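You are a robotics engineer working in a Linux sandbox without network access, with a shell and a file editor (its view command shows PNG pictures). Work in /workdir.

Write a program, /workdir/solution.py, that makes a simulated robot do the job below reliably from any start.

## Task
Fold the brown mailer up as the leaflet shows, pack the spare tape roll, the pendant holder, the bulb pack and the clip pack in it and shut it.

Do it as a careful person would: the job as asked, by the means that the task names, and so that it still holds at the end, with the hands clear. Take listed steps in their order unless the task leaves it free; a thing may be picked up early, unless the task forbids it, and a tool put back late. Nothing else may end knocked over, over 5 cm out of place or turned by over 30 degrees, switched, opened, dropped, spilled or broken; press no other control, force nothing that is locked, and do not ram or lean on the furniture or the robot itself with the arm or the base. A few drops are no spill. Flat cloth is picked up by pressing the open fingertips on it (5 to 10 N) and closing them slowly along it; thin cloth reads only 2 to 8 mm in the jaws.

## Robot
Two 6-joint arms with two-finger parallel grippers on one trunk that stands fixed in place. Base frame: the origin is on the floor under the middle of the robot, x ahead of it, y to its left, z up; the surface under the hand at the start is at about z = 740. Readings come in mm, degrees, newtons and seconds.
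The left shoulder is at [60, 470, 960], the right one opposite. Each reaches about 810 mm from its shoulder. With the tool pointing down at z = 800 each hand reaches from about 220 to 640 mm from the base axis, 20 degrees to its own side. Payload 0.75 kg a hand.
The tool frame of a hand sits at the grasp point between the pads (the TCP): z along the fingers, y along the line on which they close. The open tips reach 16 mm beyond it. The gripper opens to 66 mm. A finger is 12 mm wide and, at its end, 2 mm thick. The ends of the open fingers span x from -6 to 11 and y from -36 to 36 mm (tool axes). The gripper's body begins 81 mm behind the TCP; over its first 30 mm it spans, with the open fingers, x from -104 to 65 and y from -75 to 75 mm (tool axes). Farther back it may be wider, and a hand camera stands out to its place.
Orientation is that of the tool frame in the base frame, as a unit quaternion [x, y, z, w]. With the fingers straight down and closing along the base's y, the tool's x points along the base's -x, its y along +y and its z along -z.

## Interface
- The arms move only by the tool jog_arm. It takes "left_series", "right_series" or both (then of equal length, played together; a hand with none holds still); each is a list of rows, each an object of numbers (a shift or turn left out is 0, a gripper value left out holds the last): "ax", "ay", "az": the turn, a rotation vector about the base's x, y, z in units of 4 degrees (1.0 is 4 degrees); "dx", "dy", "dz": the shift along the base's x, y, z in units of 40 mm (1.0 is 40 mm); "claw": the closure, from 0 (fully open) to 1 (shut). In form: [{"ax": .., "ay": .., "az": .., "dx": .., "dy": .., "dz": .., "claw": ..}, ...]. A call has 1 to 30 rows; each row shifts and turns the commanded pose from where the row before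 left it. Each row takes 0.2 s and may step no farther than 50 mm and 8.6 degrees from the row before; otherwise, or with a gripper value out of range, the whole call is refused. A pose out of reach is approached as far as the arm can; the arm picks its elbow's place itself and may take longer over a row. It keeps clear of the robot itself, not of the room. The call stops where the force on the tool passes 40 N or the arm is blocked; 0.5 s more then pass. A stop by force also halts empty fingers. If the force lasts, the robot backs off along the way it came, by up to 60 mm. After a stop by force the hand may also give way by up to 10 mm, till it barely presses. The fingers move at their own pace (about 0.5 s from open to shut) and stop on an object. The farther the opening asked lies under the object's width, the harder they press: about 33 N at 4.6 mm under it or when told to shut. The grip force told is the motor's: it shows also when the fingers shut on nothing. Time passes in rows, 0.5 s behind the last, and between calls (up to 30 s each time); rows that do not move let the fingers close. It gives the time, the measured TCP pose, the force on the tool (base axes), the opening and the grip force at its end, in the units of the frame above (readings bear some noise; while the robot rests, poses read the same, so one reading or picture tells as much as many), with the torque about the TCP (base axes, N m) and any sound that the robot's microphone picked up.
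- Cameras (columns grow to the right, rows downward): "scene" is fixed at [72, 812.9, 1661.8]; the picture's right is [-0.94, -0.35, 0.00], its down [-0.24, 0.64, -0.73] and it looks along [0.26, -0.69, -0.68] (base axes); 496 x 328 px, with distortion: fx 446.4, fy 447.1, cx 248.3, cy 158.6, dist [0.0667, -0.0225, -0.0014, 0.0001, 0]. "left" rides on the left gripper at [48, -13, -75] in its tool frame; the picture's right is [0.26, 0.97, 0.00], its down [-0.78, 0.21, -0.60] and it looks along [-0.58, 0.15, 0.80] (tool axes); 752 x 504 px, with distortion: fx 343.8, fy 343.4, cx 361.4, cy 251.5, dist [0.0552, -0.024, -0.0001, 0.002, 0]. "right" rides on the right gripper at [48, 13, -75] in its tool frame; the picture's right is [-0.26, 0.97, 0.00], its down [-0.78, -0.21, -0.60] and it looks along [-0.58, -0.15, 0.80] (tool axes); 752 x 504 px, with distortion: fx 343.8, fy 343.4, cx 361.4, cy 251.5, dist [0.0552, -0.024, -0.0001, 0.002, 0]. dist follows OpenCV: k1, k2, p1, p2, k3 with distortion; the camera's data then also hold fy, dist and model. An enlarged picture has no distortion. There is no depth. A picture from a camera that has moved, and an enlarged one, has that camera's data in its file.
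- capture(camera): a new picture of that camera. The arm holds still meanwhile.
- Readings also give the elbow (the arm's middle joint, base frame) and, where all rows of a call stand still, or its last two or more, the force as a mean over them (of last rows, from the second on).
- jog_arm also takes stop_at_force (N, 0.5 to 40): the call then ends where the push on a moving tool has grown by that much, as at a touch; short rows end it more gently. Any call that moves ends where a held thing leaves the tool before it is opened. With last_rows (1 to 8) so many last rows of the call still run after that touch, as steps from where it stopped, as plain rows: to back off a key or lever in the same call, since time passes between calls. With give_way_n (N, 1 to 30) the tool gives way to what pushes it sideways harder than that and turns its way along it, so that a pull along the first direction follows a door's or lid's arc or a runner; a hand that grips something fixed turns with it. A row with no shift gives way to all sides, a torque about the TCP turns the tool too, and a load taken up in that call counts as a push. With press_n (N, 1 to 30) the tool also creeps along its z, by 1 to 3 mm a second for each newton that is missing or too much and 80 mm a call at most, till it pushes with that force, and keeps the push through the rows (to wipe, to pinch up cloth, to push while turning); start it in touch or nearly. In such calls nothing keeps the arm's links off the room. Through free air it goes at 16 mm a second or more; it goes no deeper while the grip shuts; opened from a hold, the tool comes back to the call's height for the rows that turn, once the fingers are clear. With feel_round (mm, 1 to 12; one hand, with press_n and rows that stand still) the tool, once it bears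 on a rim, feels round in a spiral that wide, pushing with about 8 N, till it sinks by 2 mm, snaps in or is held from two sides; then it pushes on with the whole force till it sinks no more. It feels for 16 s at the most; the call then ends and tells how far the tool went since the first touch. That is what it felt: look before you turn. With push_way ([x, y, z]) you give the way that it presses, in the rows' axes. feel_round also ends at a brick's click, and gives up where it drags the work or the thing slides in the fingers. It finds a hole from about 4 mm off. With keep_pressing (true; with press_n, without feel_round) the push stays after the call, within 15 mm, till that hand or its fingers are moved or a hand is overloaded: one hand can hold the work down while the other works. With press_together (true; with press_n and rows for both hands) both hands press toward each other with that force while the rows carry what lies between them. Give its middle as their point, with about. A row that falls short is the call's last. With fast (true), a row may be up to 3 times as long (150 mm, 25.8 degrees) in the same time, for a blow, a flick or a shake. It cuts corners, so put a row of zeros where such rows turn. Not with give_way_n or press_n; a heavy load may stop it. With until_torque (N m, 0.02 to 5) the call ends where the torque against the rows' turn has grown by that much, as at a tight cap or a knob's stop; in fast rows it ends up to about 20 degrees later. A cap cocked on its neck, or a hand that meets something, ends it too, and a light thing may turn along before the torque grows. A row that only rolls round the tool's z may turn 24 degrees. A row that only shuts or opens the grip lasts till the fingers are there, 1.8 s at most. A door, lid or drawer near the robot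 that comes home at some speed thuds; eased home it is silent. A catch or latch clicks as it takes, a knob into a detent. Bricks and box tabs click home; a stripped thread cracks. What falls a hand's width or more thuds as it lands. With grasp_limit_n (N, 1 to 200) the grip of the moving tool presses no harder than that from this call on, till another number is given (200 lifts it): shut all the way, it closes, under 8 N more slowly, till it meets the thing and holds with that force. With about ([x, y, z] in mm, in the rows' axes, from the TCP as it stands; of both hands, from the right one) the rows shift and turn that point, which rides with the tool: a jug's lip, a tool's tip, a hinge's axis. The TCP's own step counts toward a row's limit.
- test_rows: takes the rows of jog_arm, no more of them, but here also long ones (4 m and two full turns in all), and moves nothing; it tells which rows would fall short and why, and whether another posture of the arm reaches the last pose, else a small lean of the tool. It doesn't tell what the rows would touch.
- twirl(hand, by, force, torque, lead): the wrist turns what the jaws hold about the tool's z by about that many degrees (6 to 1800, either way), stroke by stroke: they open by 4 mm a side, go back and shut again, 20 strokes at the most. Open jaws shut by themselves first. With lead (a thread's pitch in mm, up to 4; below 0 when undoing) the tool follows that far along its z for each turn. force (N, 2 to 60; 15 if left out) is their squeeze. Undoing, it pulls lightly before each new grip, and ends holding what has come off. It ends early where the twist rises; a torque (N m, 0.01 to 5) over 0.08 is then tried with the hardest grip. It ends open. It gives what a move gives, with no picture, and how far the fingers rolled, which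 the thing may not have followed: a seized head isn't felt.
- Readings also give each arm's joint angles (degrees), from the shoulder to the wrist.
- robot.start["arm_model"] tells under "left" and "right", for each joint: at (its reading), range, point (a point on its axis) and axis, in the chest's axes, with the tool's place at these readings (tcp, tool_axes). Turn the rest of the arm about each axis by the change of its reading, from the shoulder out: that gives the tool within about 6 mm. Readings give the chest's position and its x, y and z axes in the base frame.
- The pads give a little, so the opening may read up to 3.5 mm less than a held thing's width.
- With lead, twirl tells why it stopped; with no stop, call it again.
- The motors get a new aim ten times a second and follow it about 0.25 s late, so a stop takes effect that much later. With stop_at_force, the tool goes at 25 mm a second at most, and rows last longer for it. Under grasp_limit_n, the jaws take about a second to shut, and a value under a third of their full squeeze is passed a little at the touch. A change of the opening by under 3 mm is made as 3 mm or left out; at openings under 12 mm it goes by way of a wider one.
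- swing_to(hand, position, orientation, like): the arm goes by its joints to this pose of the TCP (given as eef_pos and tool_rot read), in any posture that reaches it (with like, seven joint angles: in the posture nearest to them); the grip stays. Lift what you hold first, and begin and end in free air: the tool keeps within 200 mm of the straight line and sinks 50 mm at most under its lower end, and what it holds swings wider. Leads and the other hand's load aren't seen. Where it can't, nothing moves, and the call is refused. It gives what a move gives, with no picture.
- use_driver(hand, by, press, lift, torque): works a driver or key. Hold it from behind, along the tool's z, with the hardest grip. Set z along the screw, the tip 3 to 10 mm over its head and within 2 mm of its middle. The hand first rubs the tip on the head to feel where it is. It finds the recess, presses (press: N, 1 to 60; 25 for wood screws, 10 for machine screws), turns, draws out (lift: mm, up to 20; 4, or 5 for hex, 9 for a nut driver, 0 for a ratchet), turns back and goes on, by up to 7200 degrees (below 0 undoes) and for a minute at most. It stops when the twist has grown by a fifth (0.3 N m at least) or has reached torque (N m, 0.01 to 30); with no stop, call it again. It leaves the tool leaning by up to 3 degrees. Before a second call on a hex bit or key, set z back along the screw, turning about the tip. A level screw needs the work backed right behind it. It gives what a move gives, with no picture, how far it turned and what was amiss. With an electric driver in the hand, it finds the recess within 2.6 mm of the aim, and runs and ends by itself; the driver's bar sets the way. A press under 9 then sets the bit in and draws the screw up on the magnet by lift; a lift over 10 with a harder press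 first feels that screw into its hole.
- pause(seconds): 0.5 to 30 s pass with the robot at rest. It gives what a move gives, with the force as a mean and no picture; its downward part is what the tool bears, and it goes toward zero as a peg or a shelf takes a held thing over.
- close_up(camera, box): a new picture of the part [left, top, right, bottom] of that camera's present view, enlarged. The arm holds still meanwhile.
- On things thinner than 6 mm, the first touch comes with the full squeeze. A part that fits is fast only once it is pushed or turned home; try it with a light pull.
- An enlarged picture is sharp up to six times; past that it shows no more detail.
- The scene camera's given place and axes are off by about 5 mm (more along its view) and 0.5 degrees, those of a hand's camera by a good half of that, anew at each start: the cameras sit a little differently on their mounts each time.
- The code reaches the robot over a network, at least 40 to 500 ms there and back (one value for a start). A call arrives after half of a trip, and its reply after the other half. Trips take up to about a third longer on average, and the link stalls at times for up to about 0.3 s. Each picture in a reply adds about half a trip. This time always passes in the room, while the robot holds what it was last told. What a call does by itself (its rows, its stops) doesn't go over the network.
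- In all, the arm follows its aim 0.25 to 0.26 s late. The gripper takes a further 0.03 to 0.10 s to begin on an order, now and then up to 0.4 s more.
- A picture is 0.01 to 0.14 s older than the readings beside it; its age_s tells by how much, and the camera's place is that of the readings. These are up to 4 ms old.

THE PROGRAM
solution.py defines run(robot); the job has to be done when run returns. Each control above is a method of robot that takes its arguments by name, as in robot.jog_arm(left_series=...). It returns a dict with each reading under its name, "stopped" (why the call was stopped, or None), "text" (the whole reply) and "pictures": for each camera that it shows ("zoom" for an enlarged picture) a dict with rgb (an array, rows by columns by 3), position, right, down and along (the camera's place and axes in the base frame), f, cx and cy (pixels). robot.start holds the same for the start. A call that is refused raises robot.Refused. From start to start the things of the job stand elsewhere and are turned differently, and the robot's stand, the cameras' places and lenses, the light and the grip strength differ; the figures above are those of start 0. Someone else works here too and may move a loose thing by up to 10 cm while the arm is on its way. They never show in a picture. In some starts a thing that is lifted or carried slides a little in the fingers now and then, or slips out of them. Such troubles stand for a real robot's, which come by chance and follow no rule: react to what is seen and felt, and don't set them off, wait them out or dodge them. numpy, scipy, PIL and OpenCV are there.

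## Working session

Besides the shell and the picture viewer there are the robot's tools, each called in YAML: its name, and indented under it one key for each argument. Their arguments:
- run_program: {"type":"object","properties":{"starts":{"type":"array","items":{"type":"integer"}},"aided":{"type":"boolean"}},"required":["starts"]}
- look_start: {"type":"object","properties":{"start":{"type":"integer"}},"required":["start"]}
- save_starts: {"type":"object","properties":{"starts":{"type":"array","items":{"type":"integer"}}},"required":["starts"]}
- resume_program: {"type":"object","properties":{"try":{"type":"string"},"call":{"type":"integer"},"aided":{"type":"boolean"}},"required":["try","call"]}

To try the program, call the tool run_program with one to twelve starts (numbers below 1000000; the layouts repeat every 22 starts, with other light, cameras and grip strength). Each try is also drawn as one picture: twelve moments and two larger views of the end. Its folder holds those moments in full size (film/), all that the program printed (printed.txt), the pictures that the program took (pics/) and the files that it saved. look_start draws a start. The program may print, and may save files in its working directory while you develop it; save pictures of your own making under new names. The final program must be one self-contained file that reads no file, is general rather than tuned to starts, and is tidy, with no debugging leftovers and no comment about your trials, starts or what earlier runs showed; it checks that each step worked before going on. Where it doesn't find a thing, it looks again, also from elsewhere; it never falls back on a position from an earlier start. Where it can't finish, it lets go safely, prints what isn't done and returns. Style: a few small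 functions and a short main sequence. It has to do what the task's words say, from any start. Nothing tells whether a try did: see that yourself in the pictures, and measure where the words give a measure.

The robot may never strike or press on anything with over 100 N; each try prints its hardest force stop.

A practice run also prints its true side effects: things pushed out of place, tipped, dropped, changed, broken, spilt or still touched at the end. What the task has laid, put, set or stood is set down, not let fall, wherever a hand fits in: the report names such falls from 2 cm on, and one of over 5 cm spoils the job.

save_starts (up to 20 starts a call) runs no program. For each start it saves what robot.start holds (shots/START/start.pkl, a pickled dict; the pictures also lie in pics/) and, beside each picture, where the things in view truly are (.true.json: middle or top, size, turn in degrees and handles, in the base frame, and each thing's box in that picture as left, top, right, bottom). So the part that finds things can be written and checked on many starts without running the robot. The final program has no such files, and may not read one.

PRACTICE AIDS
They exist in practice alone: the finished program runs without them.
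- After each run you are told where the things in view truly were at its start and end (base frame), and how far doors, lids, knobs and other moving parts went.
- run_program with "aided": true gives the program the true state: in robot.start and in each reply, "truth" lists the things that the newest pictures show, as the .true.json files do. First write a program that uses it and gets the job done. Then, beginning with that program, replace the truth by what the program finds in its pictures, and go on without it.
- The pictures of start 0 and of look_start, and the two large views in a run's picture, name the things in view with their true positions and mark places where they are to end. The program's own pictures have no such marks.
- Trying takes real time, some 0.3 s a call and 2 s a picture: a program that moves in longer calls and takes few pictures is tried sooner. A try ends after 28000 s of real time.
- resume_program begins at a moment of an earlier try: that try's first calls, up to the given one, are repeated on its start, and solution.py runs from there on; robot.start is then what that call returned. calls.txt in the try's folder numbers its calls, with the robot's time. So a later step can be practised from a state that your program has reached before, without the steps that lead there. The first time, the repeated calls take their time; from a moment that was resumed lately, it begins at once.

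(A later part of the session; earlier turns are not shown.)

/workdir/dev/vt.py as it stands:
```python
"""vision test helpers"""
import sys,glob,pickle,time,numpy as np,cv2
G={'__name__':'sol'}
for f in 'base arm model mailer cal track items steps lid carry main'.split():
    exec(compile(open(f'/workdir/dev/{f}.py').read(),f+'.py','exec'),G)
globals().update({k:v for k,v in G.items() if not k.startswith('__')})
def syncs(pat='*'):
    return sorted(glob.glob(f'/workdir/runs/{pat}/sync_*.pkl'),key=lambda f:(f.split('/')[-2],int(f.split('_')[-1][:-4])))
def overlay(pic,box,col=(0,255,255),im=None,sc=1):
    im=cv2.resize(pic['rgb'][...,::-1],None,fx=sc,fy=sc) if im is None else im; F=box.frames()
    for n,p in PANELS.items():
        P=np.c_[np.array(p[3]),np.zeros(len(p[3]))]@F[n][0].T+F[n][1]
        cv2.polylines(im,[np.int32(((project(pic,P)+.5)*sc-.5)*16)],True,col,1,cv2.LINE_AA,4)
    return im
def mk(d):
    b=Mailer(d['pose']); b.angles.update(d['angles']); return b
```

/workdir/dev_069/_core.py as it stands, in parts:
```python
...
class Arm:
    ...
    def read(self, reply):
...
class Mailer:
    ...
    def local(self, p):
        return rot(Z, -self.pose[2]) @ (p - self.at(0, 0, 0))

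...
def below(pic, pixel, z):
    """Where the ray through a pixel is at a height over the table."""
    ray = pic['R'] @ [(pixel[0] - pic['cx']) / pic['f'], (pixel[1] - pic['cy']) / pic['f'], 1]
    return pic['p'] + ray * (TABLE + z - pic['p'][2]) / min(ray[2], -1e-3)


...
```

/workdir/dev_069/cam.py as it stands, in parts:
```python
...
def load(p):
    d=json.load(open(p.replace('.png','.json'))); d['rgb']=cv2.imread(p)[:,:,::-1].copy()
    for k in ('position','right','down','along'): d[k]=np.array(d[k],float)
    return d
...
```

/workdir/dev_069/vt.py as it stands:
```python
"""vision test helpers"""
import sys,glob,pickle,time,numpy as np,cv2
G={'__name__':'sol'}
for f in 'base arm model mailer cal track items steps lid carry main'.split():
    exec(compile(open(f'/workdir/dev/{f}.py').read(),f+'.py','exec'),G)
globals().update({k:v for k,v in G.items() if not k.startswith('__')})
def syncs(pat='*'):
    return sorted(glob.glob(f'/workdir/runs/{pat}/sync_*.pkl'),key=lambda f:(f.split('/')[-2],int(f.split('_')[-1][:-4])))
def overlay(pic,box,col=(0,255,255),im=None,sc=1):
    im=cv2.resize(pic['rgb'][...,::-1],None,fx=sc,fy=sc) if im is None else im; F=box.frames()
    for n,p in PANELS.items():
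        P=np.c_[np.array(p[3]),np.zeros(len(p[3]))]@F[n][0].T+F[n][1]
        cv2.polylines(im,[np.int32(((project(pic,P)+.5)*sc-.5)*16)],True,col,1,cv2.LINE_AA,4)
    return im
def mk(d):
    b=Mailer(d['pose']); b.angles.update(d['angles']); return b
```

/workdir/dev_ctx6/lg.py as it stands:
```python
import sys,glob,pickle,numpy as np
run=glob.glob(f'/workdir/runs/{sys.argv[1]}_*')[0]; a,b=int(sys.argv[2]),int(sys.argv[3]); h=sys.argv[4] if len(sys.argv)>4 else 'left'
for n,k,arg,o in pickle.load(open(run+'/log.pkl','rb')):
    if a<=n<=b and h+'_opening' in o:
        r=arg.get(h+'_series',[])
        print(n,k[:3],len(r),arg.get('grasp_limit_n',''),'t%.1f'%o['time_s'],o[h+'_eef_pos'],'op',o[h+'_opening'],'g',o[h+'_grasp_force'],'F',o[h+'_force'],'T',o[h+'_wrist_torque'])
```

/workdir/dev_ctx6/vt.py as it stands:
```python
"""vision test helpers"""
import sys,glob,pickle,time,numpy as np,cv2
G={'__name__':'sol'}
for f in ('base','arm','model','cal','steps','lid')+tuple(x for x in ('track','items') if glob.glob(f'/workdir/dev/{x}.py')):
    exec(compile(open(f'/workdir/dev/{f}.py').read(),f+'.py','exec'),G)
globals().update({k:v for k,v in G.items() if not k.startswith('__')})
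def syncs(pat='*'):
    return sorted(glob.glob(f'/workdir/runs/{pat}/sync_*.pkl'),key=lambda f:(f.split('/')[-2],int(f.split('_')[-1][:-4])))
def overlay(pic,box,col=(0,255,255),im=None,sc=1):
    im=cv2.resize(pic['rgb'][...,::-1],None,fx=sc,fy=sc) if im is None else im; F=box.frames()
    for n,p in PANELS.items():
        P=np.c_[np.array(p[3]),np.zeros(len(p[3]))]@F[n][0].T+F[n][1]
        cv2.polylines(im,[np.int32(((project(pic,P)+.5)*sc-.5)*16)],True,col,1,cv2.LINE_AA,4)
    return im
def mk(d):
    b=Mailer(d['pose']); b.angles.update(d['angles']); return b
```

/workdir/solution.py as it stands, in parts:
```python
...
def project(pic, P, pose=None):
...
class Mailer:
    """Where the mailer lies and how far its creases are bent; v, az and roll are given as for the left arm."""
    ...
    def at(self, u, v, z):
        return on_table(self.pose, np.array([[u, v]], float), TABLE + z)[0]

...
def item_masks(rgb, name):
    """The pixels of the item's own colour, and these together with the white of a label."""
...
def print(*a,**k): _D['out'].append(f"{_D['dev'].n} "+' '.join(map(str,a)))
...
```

```bash
cd /workdir; python3 dev/lg.py 069 17 121 130 l | cut -c1-220; python3 dev/lg.py 069 17 125 130 r | cut -c1-220; python3 dev/lg.py 069 20 118 136 l | cut -c1-200
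```

```text
121 press:828 jog 3 [392,89,16] lag [1,-1,5] op 0.0 F [-1,0,0] M[361,-25]-22t0 
122 press:828 jog 3 [391,92,10] lag [0,1,0] op 0.0 F [-2,0,0] M[361,-25]-22t0 
123 press:828 jog 3 [392,91,11] lag [1,0,0] op 0.0 F [1,-1,-1] M[361,-25]-22t0 
124 press:829 jog 4 [392,93,1] lag [1,3,-1] op 0.0 F [-1,-3,12] M[362,-24]-22t0 
125 drag:842 jog 12 [322,152,2] lag [2,3,0] op 0.0 F [7,-5,1] M[348,26]-3t0 
126 drag:848 jog 1 [322,153,1] lag [4,6,-1] op 0.0 F [-2,11,16] M[348,26]-3t0 
127 drag:848 jog 1 [322,153,1] lag [6,9,-1] op 0.0 F [-4,17,22] M[348,26]-3t0 
128 drag:848 jog 1 [322,152,1] lag [8,11,0] op 0.0 F [-3,21,27] M[348,26]-3t0 
129 drag:848 jog 1 [325,149,4] lag [13,11,2] op 0.0 F [1,-2,0] M[348,26]-3t0 row 1 (left hand): the force on the tool passed i
130 resume:258 swi 0 [324,149,4] lag [0,0,0] op 0.0 F [0,0,-2] M[348,26]-3t0 
125 drag:842 jog 12 [333,-93,4] lag [0,-3,2] op 0.0 F [-7,-8,18] M[348,26]-3t0 
126 drag:848 jog 1 [333,-93,4] lag [-1,-5,2] op 0.0 F [-9,-15,22] M[348,26]-3t0 
127 drag:848 jog 1 [333,-93,4] lag [0,-8,2] op 0.0 F [-10,-19,24] M[348,26]-3t0 
128 drag:848 jog 1 [334,-90,4] lag [1,-7,2] op 0.0 F [-9,-16,21] M[348,26]-3t0 
129 drag:848 jog 1 [334,-90,4] lag [2,-7,2] op 0.0 F [-2,-1,4] M[348,26]-3t0 row 1 (left hand): the force on the tool passed i
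122 park:799 swi 0 [330,430,262] lag [10,260,12] op 65.7 F [5,0,1] M[371,-36]-29t0 
124 drag:837 jog 1 [328,431,261] lag [-2,1,1] op 0.0 F [5,-2,2] M[371,-36]-29t0 
125 drag:839 swi 0 [413,74,93] lag [83,-356,-167] op 0.0 F [-6,5,1] M[371,-36]-29t0 
127 press:827 jog 6 [414,72,15] lag [1,-2,4] op 0.0 F [3,-2,-1] M[371,-36]-29t0 
128 press:828 jog 3 [412,75,13] lag [-1,0,2] op 0.0 F [-3,2,1] M[371,-36]-29t0 
129 press:828 jog 3 [413,74,13] lag [0,0,2] op 0.0 F [-1,0,0] M[371,-36]-29t0 
130 press:828 jog 3 [412,74,11] lag [-1,-1,1] op 0.0 F [2,-1,0] M[371,-36]-29t0 
131 press:828 jog 3 [414,72,13] lag [1,-2,2] op 0.0 F [5,-2,-1] M[371,-36]-29t0 
132 press:829 jog 4 [413,75,1] lag [0,1,0] op 0.0 F [-6,0,13] M[372,-35]-29t0 
133 drag:842 jog 15 [320,152,1] lag [1,2,0] op 0.0 F [7,-5,2] M[352,27]-5t0 
134 drag:848 jog 1 [320,152,1] lag [1,5,0] op 0.0 F [-4,12,17] M[352,28]-5t0 
135 drag:850 jog 3 [319,152,2] lag [0,2,0] op 0.0 F [3,-1,5] M[352,28]-5t0 
136 lift:794 jog 7 [319,149,90] lag [-1,-1,0] op 0.0 F [1,0,0] M[351,28]-5t0 
```

View /workdir/runs/004_start4/pics/004_zoom.png

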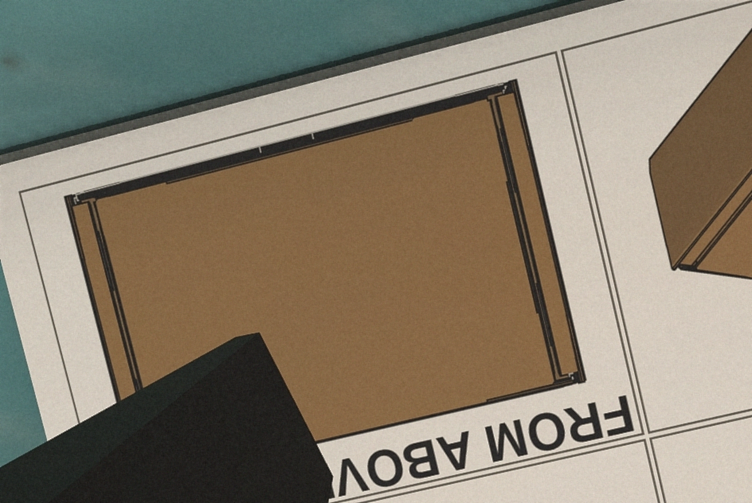

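```bash
cd /workdir; cat dev/items.py; cat dev/cal.py
```

```text
def turned(*rings):
    """Points on a round thing, from (diameter, height) rings."""
    a = np.linspace(0, 2 * np.pi, 32, endpoint=False)
    return np.vstack([np.c_[d / 2 * np.cos(a), d / 2 * np.sin(a), 0 * a + z] for d, z in rings])


def block(length, width, height):
    return np.array([(x * length / 2, y * width / 2, z) for x in (-1, 1) for y in (-1, 1) for z in (0, height)])


SHAPES = {'tape roll': turned((49, 0), (49, 17)), 'pendant holder': turned((38, 0), (38, 4), (31, 23), (12, 32)),
          'bulb pack': block(56, 30, 30), 'clip pack': block(50, 36, 22)}


def item_masks(rgb, name):
    """The pixels of the item's own colour, and these together with the white of a label."""
    r, g, b = cv2.GaussianBlur(rgb.astype(np.float32), (0, 0), 0.7).transpose(2, 0, 1)
    level = np.median(g[g > 1.2 * r]) if (g > 1.2 * r).any() else 110
    own = {'tape roll': (r > 1.25 * g + 4) & (r - g > 2.5 * (g - b)), 'bulb pack': (b > 1.17 * g + 2) & (b > 1.4 * r),
           'clip pack': (g > 2.2 * b + 4) & (r > 0.95 * g) & (r < 1.45 * g),
           'pendant holder': (g < 0.6 * level) & (g < 1.12 * r + 2) & (r < 1.25 * b + 5)}[name]
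    white = (r > 1.15 * level) & (b > 0.8 * r) & ('pack' in name)
    return own, cv2.morphologyEx(np.uint8(own | white), cv2.MORPH_CLOSE, np.ones((5, 5)))


def below(pic, pixel, z):
    """Where the ray through a pixel is at a height over the table."""
    ray = pic['R'] @ [(pixel[0] - pic['cx']) / pic['f'], (pixel[1] - pic['cy']) / pic['f'], 1]
    return pic['p'] + ray * (TABLE + z - pic['p'][2]) / min(ray[2], -1e-3)


def fit_item(pic, name, outline, floor):
    """The pose at which the item's shape fills an outline best, and by how many mm it misses."""
    a = np.linspace(0, 2 * np.pi, 24, endpoint=False)
    ways, shape = np.array([np.cos(a), np.sin(a)]), SHAPES[name]
    extent, p = (outline @ ways).max(0) + 0.5, below(pic, outline.mean(0), floor + shape[:, 2].mean())
    scale = np.linalg.norm(p - pic['p']) / pic['f']

    def miss(pose):
        points = on_table(pose, shape, TABLE + floor) + shape * Z
        return np.r_[((project(pic, points) @ ways).max(0) - extent) * scale, pose[2] * 1e-4]

    fit = min((least_squares(miss, [*p[:2], yaw], loss='soft_l1') for yaw in ((-60, 0, 60) if 'pack' in name else (0,))),
              key=lambda fit: fit.cost)
    return fit.x, np.sqrt(np.mean(fit.fun ** 2)) - 0.5 * scale


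def find_item(pic, name, floor=0):
    """The item's (x, y, turn), or None if the picture does not show the whole of it."""
    own, mask = item_masks(pic['rgb'], name)
    best, least = None, 2.5
    for outline in cv2.findContours(mask, cv2.RETR_EXTERNAL, cv2.CHAIN_APPROX_NONE)[0]:
        (x, y, w, h), outline = cv2.boundingRect(outline), outline[:, 0].astype(float)
        p = below(pic, outline.mean(0), 15)
        size = max(w, h) * np.linalg.norm(p - pic['p']) / pic['f']
        if 25 < size < 130 and 200 < p[0] < 680 and abs(p[1]) < 650 and own[y:y + h, x:x + w].mean() > 0.12:
            pose, miss = fit_item(pic, name, outline, floor)
            patch = pic['rgb'][max(y - 6, 0):y + h + 6, max(x - 6, 0):x + w + 6]
            ground = (patch[..., 1] > 1.1 * patch[..., 0]) | card_mask(patch)
            if miss < least and np.r_[ground[0], ground[-1], ground[:, 0], ground[:, -1]].mean() > 0.5:
                best, least = pose, miss
    return best


def find_blank(pic):
    """The flat blank, as a picture of the whole table shows it."""
    _, labels, stats, centres = cv2.connectedComponentsWithStats(np.uint8(card_mask(pic['rgb'])))
    spots = [(stat[4], below(pic, centre, 0)) for stat, centre in zip(stats[1:], centres[1:])]
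    spots = [p for _, p in sorted(spots, key=lambda spot: -spot[0]) if 200 < p[0] < 620 and abs(p[1]) < 450]
    guesses = [Mailer([*(p - rot(Z, yaw) @ X * 45)[:2], yaw]) for p in spots[:1] for yaw in range(-150, 181, 30)]
    for box in guesses:
        find_pose(box, [prepare(pic)])
    box = max(guesses, key=lambda box: overlap(box, [pic]), default=None)
    if box and refine(box, [pic], (), (5, 4, 3, 3)) > 80:
        return Mailer(box.pose)


def flat_outline(step=3):
    """Points on the rim of the flat blank and its slots, with their outward normals."""
    polys = [np.array(p[3], np.float32) for p in PANELS.values()]
    slots = [np.float32([(a * 18, b * 85), (a * 41.5, b * 85), (a * 41.5, b * 89.5), (a * 18, b * 89.5)])
             for a in (1, -1) for b in (1, -1)]
    out = []
    for k, poly in enumerate(polys + slots):
        solid = k < len(polys)
        sign = np.sign(cv2.contourArea(poly, True)) * (1 if solid else -1)
        for a, b in zip(poly, np.roll(poly, -1, 0)):
            length = np.linalg.norm(b - a)
            if length < 4:
                continue
            normal = sign * np.array([b[1] - a[1], a[0] - b[0]]) / length
            n = int(length / step)
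            for p in a + (b - a) * ((np.arange(n) + .5) / n)[:, None]:
                if not solid or all(cv2.pointPolygonTest(q, tuple(map(float, p + normal)), False) < 0 for q in polys):
                    out.append(np.r_[p, normal])
    return np.array(out)


OUTLINE = flat_outline()


def on_table(pose, uv, z=TABLE + 3):
    c, s = np.cos(np.radians(pose[2])), np.sin(np.radians(pose[2]))
    return np.c_[pose[0] + c * uv[:, 0] - s * uv[:, 1], pose[1] + s * uv[:, 0] + c * uv[:, 1], np.full(len(uv), z)]


def card_mask(rgb):
    r, g, b = rgb.astype(np.float32).transpose(2, 0, 1)
    return ((r - b) / (r + b + 20) > 0.12) & (r > 45) & (r > g)


def shifted(pic, x):
    return pic['p'] + x[:3], rotv(x[3:] / 300) @ pic['R']


def match_outline(pic, pose, radii):
    """Moves the camera till the flat blank's outline lies on the picture's edges; gives the matches."""
    rgb = pic['rgb']
    dark = cv2.morphologyEx((rgb.max(2) < 48).astype(np.uint8), cv2.MORPH_OPEN, np.ones((9, 9)))
    dark = cv2.dilate(dark, np.ones((5, 5))).astype(np.float32)
    red, card = gaussian_filter(rgb[..., 0].astype(np.float32), 0.7), gaussian_filter(card_mask(rgb) * 1.0, 0.7)
    uv, out = OUTLINE[:, :2], OUTLINE[:, 2:]
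    W, Wn, Wt = (on_table(pose, uv + d) for d in (0, out * 0.5, out[:, ::-1] * [.5, -.5]))
    x = np.zeros(6)
    for radius in radii:
        cam = shifted(pic, x)
        q = project(pic, W, cam)
        n = (project(pic, Wt, cam) - q)[:, ::-1] * [1, -1]
        n *= (np.sign(((project(pic, Wn, cam) - q) * n).sum(1)) / (np.linalg.norm(n, axis=1) + 1e-9))[:, None]
        ok = (q > 3).all(1) & (q < np.array(rgb.shape[1::-1]) - 4).all(1)
        ok &= (W - cam[0]) @ cam[1][:, 2] > 0.55 * np.linalg.norm(W - cam[0], axis=1)
        s = np.arange(-radius - 1, radius + 1.01, 0.5)
        S = q[:, None] + s[None, :, None] * n[:, None]
        sample = lambda im: map_coordinates(im, [S[..., 1], S[..., 0]], order=1, mode='nearest')
        profile, s = sample(card if radius > 5 else red), s[2:-2]
        drop = np.where(sample(dark)[:, 2:-2] > 0, 0, profile[:, :-4] - profile[:, 4:])
        i, k = np.arange(len(q)), np.clip(np.argmax(drop * (1 - 0.3 * np.abs(s) / radius), 1), 1, len(s) - 2)
        a, b, c = drop[i, k - 1], drop[i, k], drop[i, k + 1]
        seen = q + (s[k] + 0.25 * np.clip((a - c) / np.minimum(a - 2 * b + c, -1e-6), -1, 1))[:, None] * n
        ok &= b > (0.4 if radius > 5 else 15)
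        if ok.sum() < 40:
            return None
        miss = lambda y: ((project(pic, W[ok], shifted(pic, y)) - seen[ok]) * n[ok]).sum(1)
        x = least_squares(lambda y: np.r_[miss(y), y * 0.02], x, loss='cauchy', f_scale=max(0.7, radius / 6)).x
    good = np.abs(miss(x)) < 1.2
    if good.mean() < 0.8 or good.sum() < 100:
        return None
    J = np.column_stack([(miss(x + d * 0.1) - miss(x))[good] / 0.1 for d in np.eye(6)])
    return dict(x=x, cam=shifted(pic, x), cov=np.linalg.inv(J.T @ J / 0.8 + 1e-4 * np.eye(6)))


def fit_arm(arm, views):
    """The errors of the arm and of the camera mount that explain where the hand's camera was found."""
    spread = np.r_[1.7, 1.5, 1.5, 3, 2, 3, 14, 14, 3, 2, 2, .4, .4, 3, 3, 3, 1.6, 1.6, 1.6]
    weights = [np.linalg.inv(np.linalg.cholesky(m['cov'] + np.diag([.25] * 3 + [.4] * 3))) for _, m in views]

    def miss(x):
        chain, out = Chain(arm.model, arm.chest, x[:13]), [x / spread]
        for (pic, match), w in zip(views, weights):
            p, R = hand_camera(chain, x[13:], pic)
            out.append(w @ np.r_[match['cam'][0] - p, logr(match['cam'][1] @ R.T) * 300])
        return np.concatenate(out)

    fit = least_squares(miss, np.zeros(19), loss='soft_l1', f_scale=2)
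    arm.true, arm.mount = Chain(arm.model, arm.chest, fit.x[:13]), fit.x[13:]
    return np.sqrt(np.mean(fit.fun[19:] ** 2))


def calibrate(rig, arm, box):
    """Looks at the flat blank from several postures to learn where this hand truly is; tells whether they agree."""
    views, misfit, s = [], 0, arm.side
    for az, tilt, roll, u, v, back in ((-40, 0, 0, 0, 40, 190), (-90, 35, -70, 0, 60, 170), (-95, 40, -150, 0, 50, 150),
                                       (-20, 35, -120, 20, 30, 170), (-10, 20, 0, -30, 60, 130), (-50, 30, 80, 20, 20, 170),
                                       (-10, 45, 130, 10, 60, 150), (-110, 25, 100, 0, 50, 150), (-90, 20, 0, 0, 90, 120)):
        R = aim(az * s, tilt, roll * s)
        sight = R @ unit([-0.25, 0, 1])
        p = box.at(0, 0, 3) + [u, v * s, 0] + sight / sight[2] * back
        try:
            rig.swing(arm, p, R)
        except Failed:
            continue
        pic = rig.picture(arm.name)
        match = match_outline(pic, box.pose, (50, 40, 30, 20, 12, 8, 5, 3, 3)[3 * (len(views) > 2):])
        if match:
            views.append((pic, match))
            misfit = fit_arm(arm, views)
    park(rig, arm)
    return len(views) > 4 and misfit < 1.5
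```

```bash
cd /workdir; cat dev/track.py; grep -l "not in the grip\|not where it was" runs/06*/dev.txt | while read f; do echo $f; grep -B2 -A6 "not in the grip\|not where it was" $f | cut -c1-150 | head -14; done
```

```text
def panel_rims(step=5):
    """Points on the panels' rims (panel, u, v, outward normal), and a raster of each panel."""
    rims, rasters = [], np.zeros((len(PANELS), 600, 600), np.uint8)
    for k, (*_, outline) in enumerate(PANELS.values()):
        poly = np.float32(outline)
        cv2.fillPoly(rasters[k], [np.int32((poly[:, ::-1] + 300) * 16)], 1, shift=4)
        for a, b in zip(poly, np.roll(poly, -1, 0)):
            n = int(round(np.linalg.norm(b - a) / step))
            out = np.array([b[1] - a[1], a[0] - b[0]]) * np.sign(cv2.contourArea(poly, True))
            rims += [np.r_[k, a + (b - a) * (i + .5) / n, unit(out)] for i in range(n)]
    return np.array(rims), rasters


RIMS, RASTERS = panel_rims()


def warmth(rgb):
    """Above 0.12 on card, about 0 on grey and black things, below 0 on the table."""
    r, _, b = rgb.astype(np.float32).transpose(2, 0, 1)
    return (r - b) / (r + b + 20)


def prepare(pic):
    """Adds the filtered pictures that the edges of the card are looked for in."""
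    rgb = cv2.GaussianBlur(pic['rgb'].astype(np.float32), (0, 0), 0.8)
    warm = warmth(rgb)
    pic['maps'] = np.dstack([warm, rgb[..., 0] - rgb[..., 2], np.log(rgb[..., 0] + 8)])
    pic['card'] = cv2.resize(np.clip((warm - 0.05) / 0.1, -1, 1) * (np.abs(warm - 0.04) > 0.08), None, fx=.5, fy=.5)
    return pic


def stacked(box):
    return (np.array(part) for part in zip(*box.frames().values()))


def first_hit(R, t, eye, points):
    """The panel that each ray from eye through a point meets first (-1: none), and where (1: at the point)."""
    origin, rays = np.einsum('kj,kji->ki', eye - t, R)[:, None], (points - eye) @ R
    s = -origin[..., 2] / (rays[..., 2] + 1e-9)
    at = np.clip(origin[..., :2] + s[..., None] * rays[..., :2] + 300.5, 0, 599).astype(int)
    s = np.where((RASTERS[np.arange(len(R))[:, None], at[..., 0], at[..., 1]] > 0) & (s > 0), s, 99)
    return np.where(s.min(0) < 99, s.argmin(0), -1), s.min(0)


def visible_edges(box, pic):
    """The rim points that show as edges: panel, place on it, pixel, normal, and whether the table lies beyond."""
    R, t = stacked(box)
    k = RIMS[:, 0].astype(int)
    place, out, normal = np.c_[RIMS[:, 1:3], 0 * k], np.einsum('nij,nj->ni', R[k, :, :2], RIMS[:, 3:]), R[k, :, 2]
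    mid = np.einsum('nij,nj->ni', R[k], place) + t[k]
    across = np.cross(np.cross(normal, out), mid - pic['p'])
    across *= (np.sign((across * out).sum(1)) / np.linalg.norm(across, axis=1))[:, None]
    place[:, 2] = 1.5 * np.sign((across * normal).sum(1))
    rim = mid + normal * place[:, 2:]
    beyond, depth = first_hit(R, t, pic['p'], np.vstack([mid - out, rim + 3 * across]))
    beyond, pixel = beyond[len(k):], project(pic, rim)
    way = (project(pic, rim + np.cross(normal, out)) - pixel)[:, ::-1] * [1, -1]
    length = np.linalg.norm(way, axis=1) * np.linalg.norm(rim - pic['p'], axis=1) / pic['f']
    way *= (np.sign(((project(pic, rim + across) - pixel) * way).sum(1)) / (np.linalg.norm(way, axis=1) + 1e-9))[:, None]
    ok = (depth.reshape(2, -1).min(0) > 0.985) & (length > 0.35)
    ok &= (beyond < 0) | (np.abs((R[beyond, :, 2] * normal).sum(1)) < 0.8)
    ok &= (pixel > 4).all(1) & (pixel < np.array(pic['rgb'].shape[1::-1]) - 5).all(1)
    ok &= (rim - pic['p']) @ pic['R'][:, 2] > 0.55 * np.linalg.norm(rim - pic['p'], axis=1)
    return k[ok], place[ok], pixel[ok], way[ok], beyond[ok] < 0


def edge_strength(pic, pixel, way, outer, radius):
    """How much like the expected edge the picture looks, at steps of half a pixel along each normal."""
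    s = np.arange(-radius - 2, radius + 2.1, 0.5)
    at = np.float32(pixel[:, None] + s[None, :, None] * way[:, None])
    warm, red, light = cv2.remap(pic['maps'], at, None, cv2.INTER_LINEAR, borderMode=cv2.BORDER_REPLICATE).transpose(2, 0, 1)
    slope = red[:, 2:-6] - red[:, 6:-2]
    to_table = np.clip((warm[:, :-8] - warm[:, 8:] - 0.2) / 0.08, 0, 1) * (warm[:, 8:] < -0.04)
    on_card = np.minimum(warm[:, :-8], warm[:, 8:]) > 0.1
    return s[4:-4], np.where(outer[:, None], to_table * slope / (np.abs(slope) + 20),
                             on_card * np.tanh(np.abs(light[:, 2:-6] - light[:, 6:-2]) / 0.35))


def match_edges(box, pic, radius):
    """The visible rim points and the pixels at which the picture shows them."""
    k, place, pixel, way, outer = visible_edges(box, pic)
    if len(k) == 0:
        return k, place, pixel, way, outer
    s, strength = edge_strength(pic, pixel, way, outer, radius)
    i, j = np.arange(len(k)), np.argmax(strength * (1 - 0.3 * np.abs(s) / radius), 1)
    a, b, c = (strength[i, np.clip(j + d, 0, len(s) - 1)] for d in (-1, 0, 1))
    shift = s[j] + 0.25 * np.clip((a - c) / np.minimum(a - 2 * b + c, -1e-6), -2, 2)
    ok = (b > 0.25) & (outer | (radius < 6))
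    return k[ok], place[ok], (pixel + shift[:, None] * way)[ok], way[ok], outer[ok]


def overlap(box, pics):
    """How well the mailer's shadow in the pictures covers card and spares the table, in pixels."""
    total = 0
    polys = [np.c_[PANELS[name][3]] @ R[:, :2].T + t for name, (R, t) in box.frames().items()]
    for pic in pics:
        mask = np.zeros(pic['card'].shape, np.uint8)
        for poly in np.split(project(pic, np.vstack(polys)), np.cumsum([len(p) for p in polys])[:-1]):
            cv2.fillPoly(mask, [np.int32(poly * 8 - 4)], 1, shift=4)
        total += 4 * pic['card'][mask > 0].sum()
    return total


def agreement(box, pics):
    """The overlap, plus a reward for edges that lie where the pictures show some."""
    total = overlap(box, pics)
    for pic in pics:
        _, _, pixel, way, outer = visible_edges(box, pic)
        if len(outer):
            total += 40 * (edge_strength(pic, pixel, way, outer, 1.5)[1].max(1) - 0.3).sum()
    return total


def find_pose(box, pics, steps=(24, 12, 6, 3)):
    """Shifts and turns the model till it overlaps the card best."""
    best = overlap(box, pics)
    for step in steps:
        for _ in range(8):
            tried = [box.moved(way * step) for way in np.vstack([np.diag([1, 1, .4]), -np.diag([1, 1, .4])])]
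            scores = [overlap(other, pics) for other in tried]
            if max(scores) <= best:
                break
            best, box.pose = max(scores), tried[np.argmax(scores)].pose


def find_angles(box, pics, ranges):
    """Tries each crease through its range."""
    for name, (low, high) in ranges.items():
        score = lambda a: agreement(box.moved(0, **{name: a}), pics) - abs(a - box.angles[name])
        box.angles[name] = max(np.arange(low, high + 1, 1.5 if name in ('back', 'lid') else 3), key=score)


def refine(box, pics, loose, radii):
    """Fits pose and creases to the edges; gives how many rim points lie on an edge."""
    names = list(PANELS)[1:]
    first = np.r_[box.pose, [box.angles[n] for n in names]]
    spread = np.r_[30, 30, 10, [8 if n in loose else 0.6 if abs(box.angles[n]) < 3 else 1.5 for n in names]]
    x = first.copy()

    def misses(x, matches):
        R, t = stacked(Mailer(x[:3], dict(zip(names, x[3:]))))
        return np.concatenate([((project(pic, np.einsum('nij,nj->ni', R[k], place) + t[k]) - seen) * way).sum(1)
                               for pic, (k, place, seen, way, _) in zip(pics, matches)])

    for radius in radii:
        matches = [match_edges(box, pic, radius) for pic in pics]
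        miss = misses(x, matches)
        J = np.column_stack([(misses(x + d, matches) - miss) * 10 for d in np.eye(len(x)) / 10])
        trust, step = np.concatenate([np.where(m[4], 0.3, 0.1) for m in matches]), np.zeros(len(x))
        for _ in range(5):
            w = trust / (1 + ((miss + J @ step) / max(1, radius / 4)) ** 2)
            prior = spread ** -2. / (1 + ((x + step - first) / spread / 3) ** 2)
            step = -np.linalg.solve(J.T @ (J * w[:, None]) + np.diag(prior), J.T @ (w * miss) + prior * (x - first))
        x += step
        box.pose = x[:3].copy()
        box.angles.update(zip(names, x[3:]))
    return (np.abs(miss + J @ step) < 1.5).sum()


def track(box, pics, **ranges):
    """Updates the model from pictures; the creases named may be anywhere in their ranges."""
    find_pose(box, pics)
    refine(box, pics, (), (8, 5))
    if ranges:
        for _ in range(2):
            find_angles(box, pics, ranges)
            find_pose(box, pics, (6, 3))
            refine(box, pics, ranges, (8, 5, 4))
        find_angles(box, pics, ranges)
    return refine(box, pics, ranges, (3, 3, 3))
runs/064_start4/dev.txt
763 item tape roll [346.2 278.5  -5. ] e [-1.8  0.5 -0. ]
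767 item tape roll None e [348.0, 278.0, 748.0]
767 the tape roll is not where it was
778 item tape roll None e [348.0, 278.0, 748.0]
782 item tape roll None e [348.0, 278.0, 748.0]
786 item tape roll None e [348.0, 278.0, 748.0]
790 item tape roll None e [348.0, 278.0, 748.0]
794 item tape roll None e [348.0, 278.0, 748.0]
798 item tape roll None e [348.0, 278.0, 748.0]
802 item tape roll [346.9 278.6   6.2] e [-1.1  0.6 -0. ]
806 item tape roll None e [348.0, 278.0, 748.0]
806 the tape roll is not where it was
817 item tape roll None e [348.0, 278.0, 748.0]
821 item tape roll None e [348.0, 278.0, 748.0]
runs/065_start1/dev.txt
69 item pendant holder [464.1 213.6  -6.4] e [-4.9  3.6  0. ]
85 item clip pack None e [497.0, -294.0, 751.0]
85 the clip pack is not where it was
97 item clip pack None e [497.0, -294.0, 751.0]
101 item clip pack [ 495.6 -292.3  -98.6] e [-1.4  1.7 -1.6]
105 item clip pack None e [497.0, -294.0, 751.0]
105 the clip pack is not where it was
116 item clip pack None e [497.0, -294.0, 751.0]
120 item clip pack [ 496.  -292.1  -98.5] e [-1.   1.9 -1.5]
124 item clip pack None e [497.0, -294.0, 751.0]
124 the clip pack is not where it was
135 item clip pack None e [497.0, -294.0, 751.0]
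139 item clip pack [ 496.2 -292.2   80.3] e [-0.8  1.8 -2.7]
143 item clip pack None e [497.0, -294.0, 751.0]
runs/065_start2/dev.txt
57 item pendant holder [468.3 249.7   2.6] e [ 1.3 -2.3 -0. ]
69 item tape roll [344.3 216.4  -3.3] e [ 2.3 -1.6 -0. ]
77 the tape roll is not in the grip
88 item tape roll [354.9 329.6 -12.6] e [ 2.9 -2.4 -0. ]
92 item tape roll [354.4 330.1  -2. ] e [ 2.4 -1.9 -0. ]
106 item clip pack [ 465.8 -323.1   87.7] e [-1.2 -2.1 -0.3]
118 item bulb pack [ 345.8 -307.8  -49.7] e [-0.2 -0.8  0.3]
139 fold_tray 2 500 [387 -14 -30] e [ 1.8 -0.6 -0.1]
160 centre 2 436 [375   0 -15] e [ 1.4 -1.5  0. ]
runs/067_start17/dev.txt
218 lift_flap 2 430 [354   6  -2] e [ 1.3 -2.9 -0.5] innerL=5(12) innerR=3(9)
236 lift_flap 2 435 [355   1  -1] e [ 0.9 -3.3 -0.4] innerL=6(12) bearL=7 innerR=3(9)
259 folding the back wall: the ear of the back wall is not in the grip
273 fold_wall 2 424 [364 -14 -16] e [ 0.9 -3.1 -0.5] back=1 innerL=6(12) bearL=7 innerR=4(9) bearR=-0
295 centre 2 432 [353   7  -4] e [ 1.4 -3.  -0.6] innerL=6(12) innerR=3(9)
317 centre 2 432 [351   9  -3] e [ 1.4 -3.  -0.7] innerL=7(12)
340 folding the back wall: the ear of the back wall is not in the grip
354 fold_wall 2 419 [360  -8 -18] e [ 0.7 -3.6 -0.5] back=1 bearL=7 bearR=-0
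376 centre 2 434 [354  10  -5] e [ 1.3 -2.6 -0.6]
398 centre 2 432 [352   9  -4] e [ 1.  -2.7 -0.7]
420 centre 2 434 [351  11  -3] e [ 1.1 -2.3 -0.6]
442 centre 2 433 [349   9  -2] e [ 1.4 -2.7 -0.6]
465 folding the back wall: the ear of the back wall is not in the grip
479 fold_wall 2 425 [356  -9 -19] e [ 1.  -3.  -0.6] back=1 bearL=7 bearR=-1
```

```bash
cd /workdir; cat > dev/ins.py <<'E'
import sys,glob,pickle,re,numpy as np,runpy
G=runpy.run_path('/workdir/solution.py'); g=type('g',(),G); import cv2
def area(pic,box,name):
    mask=np.zeros(pic['rgb'].shape[:2],np.uint8)
    rim=[box.at(u,v,58) for u,v in((-53,-83),(53,-83),(53,83),(-53,83))]
    cv2.fillPoly(mask,[np.int32(g.project(pic,rim))],1)
    own=cv2.morphologyEx(np.uint8(g.item_masks(pic['rgb'],name)[0])*mask,cv2.MORPH_OPEN,np.ones((3,3)))
    return own.sum()*(np.linalg.norm(pic['p']-box.at(0,0,20))/pic['f'])**2
rows={}
for d in sorted(glob.glob('/workdir/runs/06[5679]_start*')):
    ns=[int(l.split()[0]) for l in open(d+'/dev.txt') if re.match(r'\d+ pack 2',l)]
    pre=[int(l.split()[0]) for l in open(d+'/dev.txt') if re.match(r'\d+ fold_side 2',l)][-1:]
    if len(ns)!=4: continue
    for k,n in enumerate(pre+ns):
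        s=pickle.load(open(f'{d}/sync_{n}.pkl','rb')); box=g.Mailer(*s['est'])
        for j,name in enumerate(g.SLOTS):
            a=[area(p,box,name) for p in s['pics']]; rows.setdefault((name,j<k),[]).append((round(max(a)),round(min(a)),d[-11:],n))
for k,v in rows.items(): v.sort(); print(k,len(v),v[:2] if k[1] else v[-2:],'median',v[len(v)//2][:2])
E
python3 dev/ins.py
```

```text
('tape roll', False) 26 [(0, 0, '069_start20', 699), (0, 0, '069_start21', 662)] median (0, 0)
('pendant holder', False) 52 [(269, 0, '/065_start2', 839), (1253, 1122, '065_start10', 730)] median (0, 0)
('clip pack', False) 78 [(15, 0, '069_start18', 809), (36, 0, '067_start12', 767)] median (0, 0)
('bulb pack', False) 104 [(0, 0, '069_start21', 743), (0, 0, '069_start21', 772)] median (0, 0)
('tape roll', True) 104 [(1251, 1031, '066_start16', 885), (1257, 1144, '066_start11', 1032)] median (1322, 1095)
('pendant holder', True) 78 [(423, 396, '/066_start1', 853), (425, 411, '/066_start1', 823)] median (827, 341)
('clip pack', True) 52 [(1610, 1208, '069_start17', 787), (1636, 1237, '/065_start8', 848)] median (1746, 1240)
('bulb pack', True) 26 [(1134, 991, '/066_start1', 880), (1182, 998, '/065_start9', 782)] median (1336, 1196)
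```

```bash
cd /workdir; python3 - <<'E'
import pickle,numpy as np,cv2,runpy
G=runpy.run_path('/workdir/solution.py'); g=type('g',(),G)
rows=[]
for f in ('065_start10/sync_730','065_start2/sync_839','066_start1/sync_853'):
    s=pickle.load(open(f'runs/{f}.pkl','rb')); box=g.Mailer(*s['est']); r=[]
    for p in s['pics']:
        im=p['rgb'].copy(); own=g.item_masks(im,'pendant holder')[0]; im=np.uint8(np.clip(im*1.3,0,255)); im[own]=im[own]//2+np.uint8([100,0,100])
        cv2.polylines(im,[np.int32(g.project(p,[box.at(u,v,58) for u,v in((-53,-83),(53,-83),(53,83),(-53,83))]))],True,(0,255,0),1); r.append(cv2.resize(im,None,fx=.65,fy=.65))
    rows.append(np.hstack(r))
cv2.imwrite('v/ins.png',np.vstack(rows)[...,::-1])
E
```

```text
(no output)
```

View /workdir/v/ins.png

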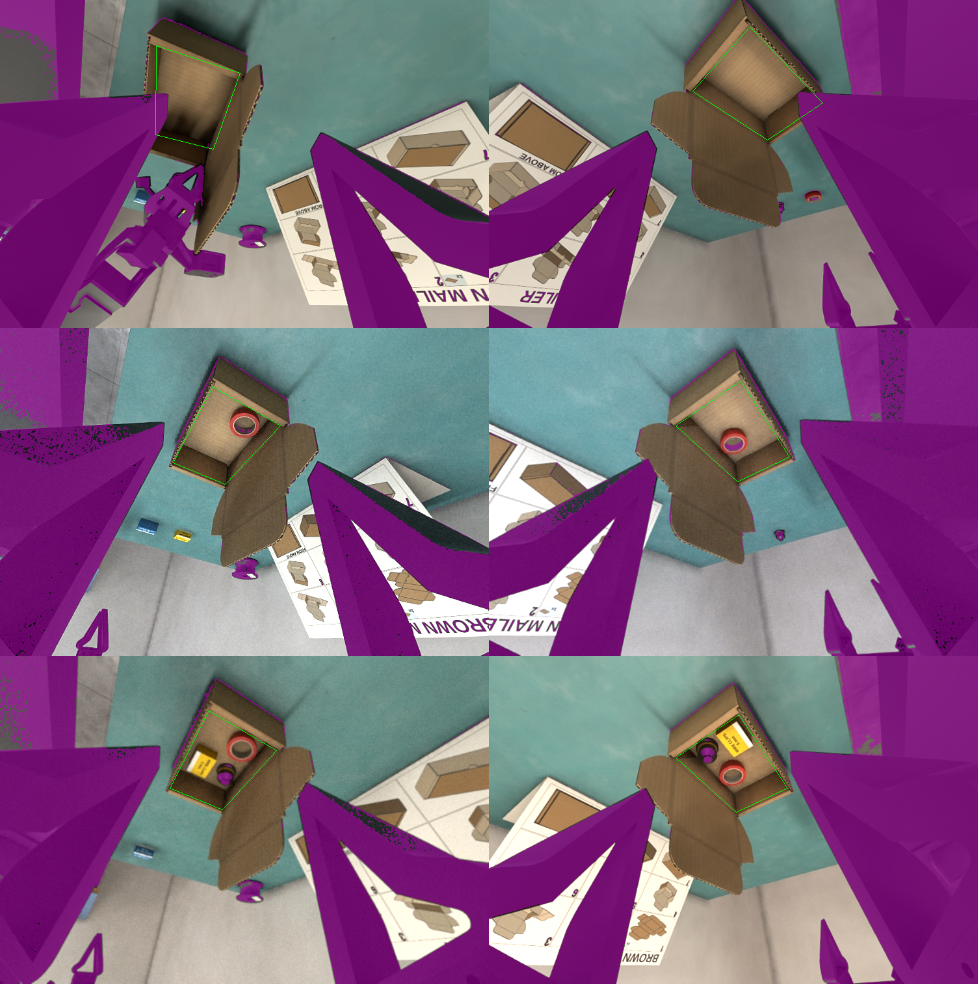

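```bash
cd /workdir; python3 - <<'E'
s=open('dev/ins.py').read()
a=s.index('def area'); b=s.index('rows={}')
s=s[:a]+'''def area(pic,box,name):
    own=cv2.morphologyEx(np.uint8(g.item_masks(pic['rgb'],name)[0]),cv2.MORPH_OPEN,np.ones((K,K)))
    scale=np.linalg.norm(pic['p']-box.at(0,0,20))/pic['f']
    _,_,stats,centres=cv2.connectedComponentsWithStats(own)
    return max([a*scale**2 for a,c in zip(stats[1:,4],centres[1:]) if a*scale**2<4000 and (np.abs(box.local(g.below(pic,c,58))[:2])<[53,83]).all()],default=0)
K=int(sys.argv[1])
'''+s[b:]
open('dev/ins.py','w').write(s)
E
python3 dev/ins.py 3; python3 dev/ins.py 5
```

```text
('tape roll', False) 26 [(0, 0, '069_start20', 699), (0, 0, '069_start21', 662)] median (0, 0)
('pendant holder', False) 52 [(221, 0, '069_start12', 753), (269, 0, '/065_start2', 839)] median (0, 0)
('clip pack', False) 78 [(15, 0, '069_start18', 809), (36, 0, '067_start12', 767)] median (0, 0)
('bulb pack', False) 104 [(0, 0, '069_start21', 743), (0, 0, '069_start21', 772)] median (0, 0)
('tape roll', True) 104 [(1251, 1031, '066_start16', 885), (1257, 1144, '066_start11', 1032)] median (1322, 1095)
('pendant holder', True) 78 [(396, 281, '/066_start1', 853), (411, 279, '/066_start1', 823)] median (614, 366)
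('clip pack', True) 52 [(1610, 1165, '069_start17', 787), (1636, 1167, '/065_start8', 848)] median (1738, 1112)
('bulb pack', True) 26 [(1134, 991, '/066_start1', 880), (1182, 998, '/065_start9', 782)] median (1336, 1196)
('tape roll', False) 26 [(0, 0, '069_start20', 699), (0, 0, '069_start21', 662)] median (0, 0)
('pendant holder', False) 52 [(217, 0, '069_start12', 753), (262, 0, '/065_start2', 839)] median (0, 0)
('clip pack', False) 78 [(0, 0, '069_start21', 712), (0, 0, '069_start21', 743)] median (0, 0)
('bulb pack', False) 104 [(0, 0, '069_start21', 743), (0, 0, '069_start21', 772)] median (0, 0)
('tape roll', True) 104 [(1183, 1098, '/065_start4', 738), (1199, 997, '/065_start9', 698)] median (1312, 1094)
('pendant holder', True) 78 [(391, 266, '/066_start1', 853), (393, 266, '/066_start1', 823)] median (610, 484)
('clip pack', True) 52 [(1592, 1157, '069_start17', 787), (1620, 1177, '069_start17', 814)] median (1709, 1110)
('bulb pack', True) 26 [(487, 443, '/065_start9', 782), (488, 475, '/066_start1', 880)] median (980, 946)
```

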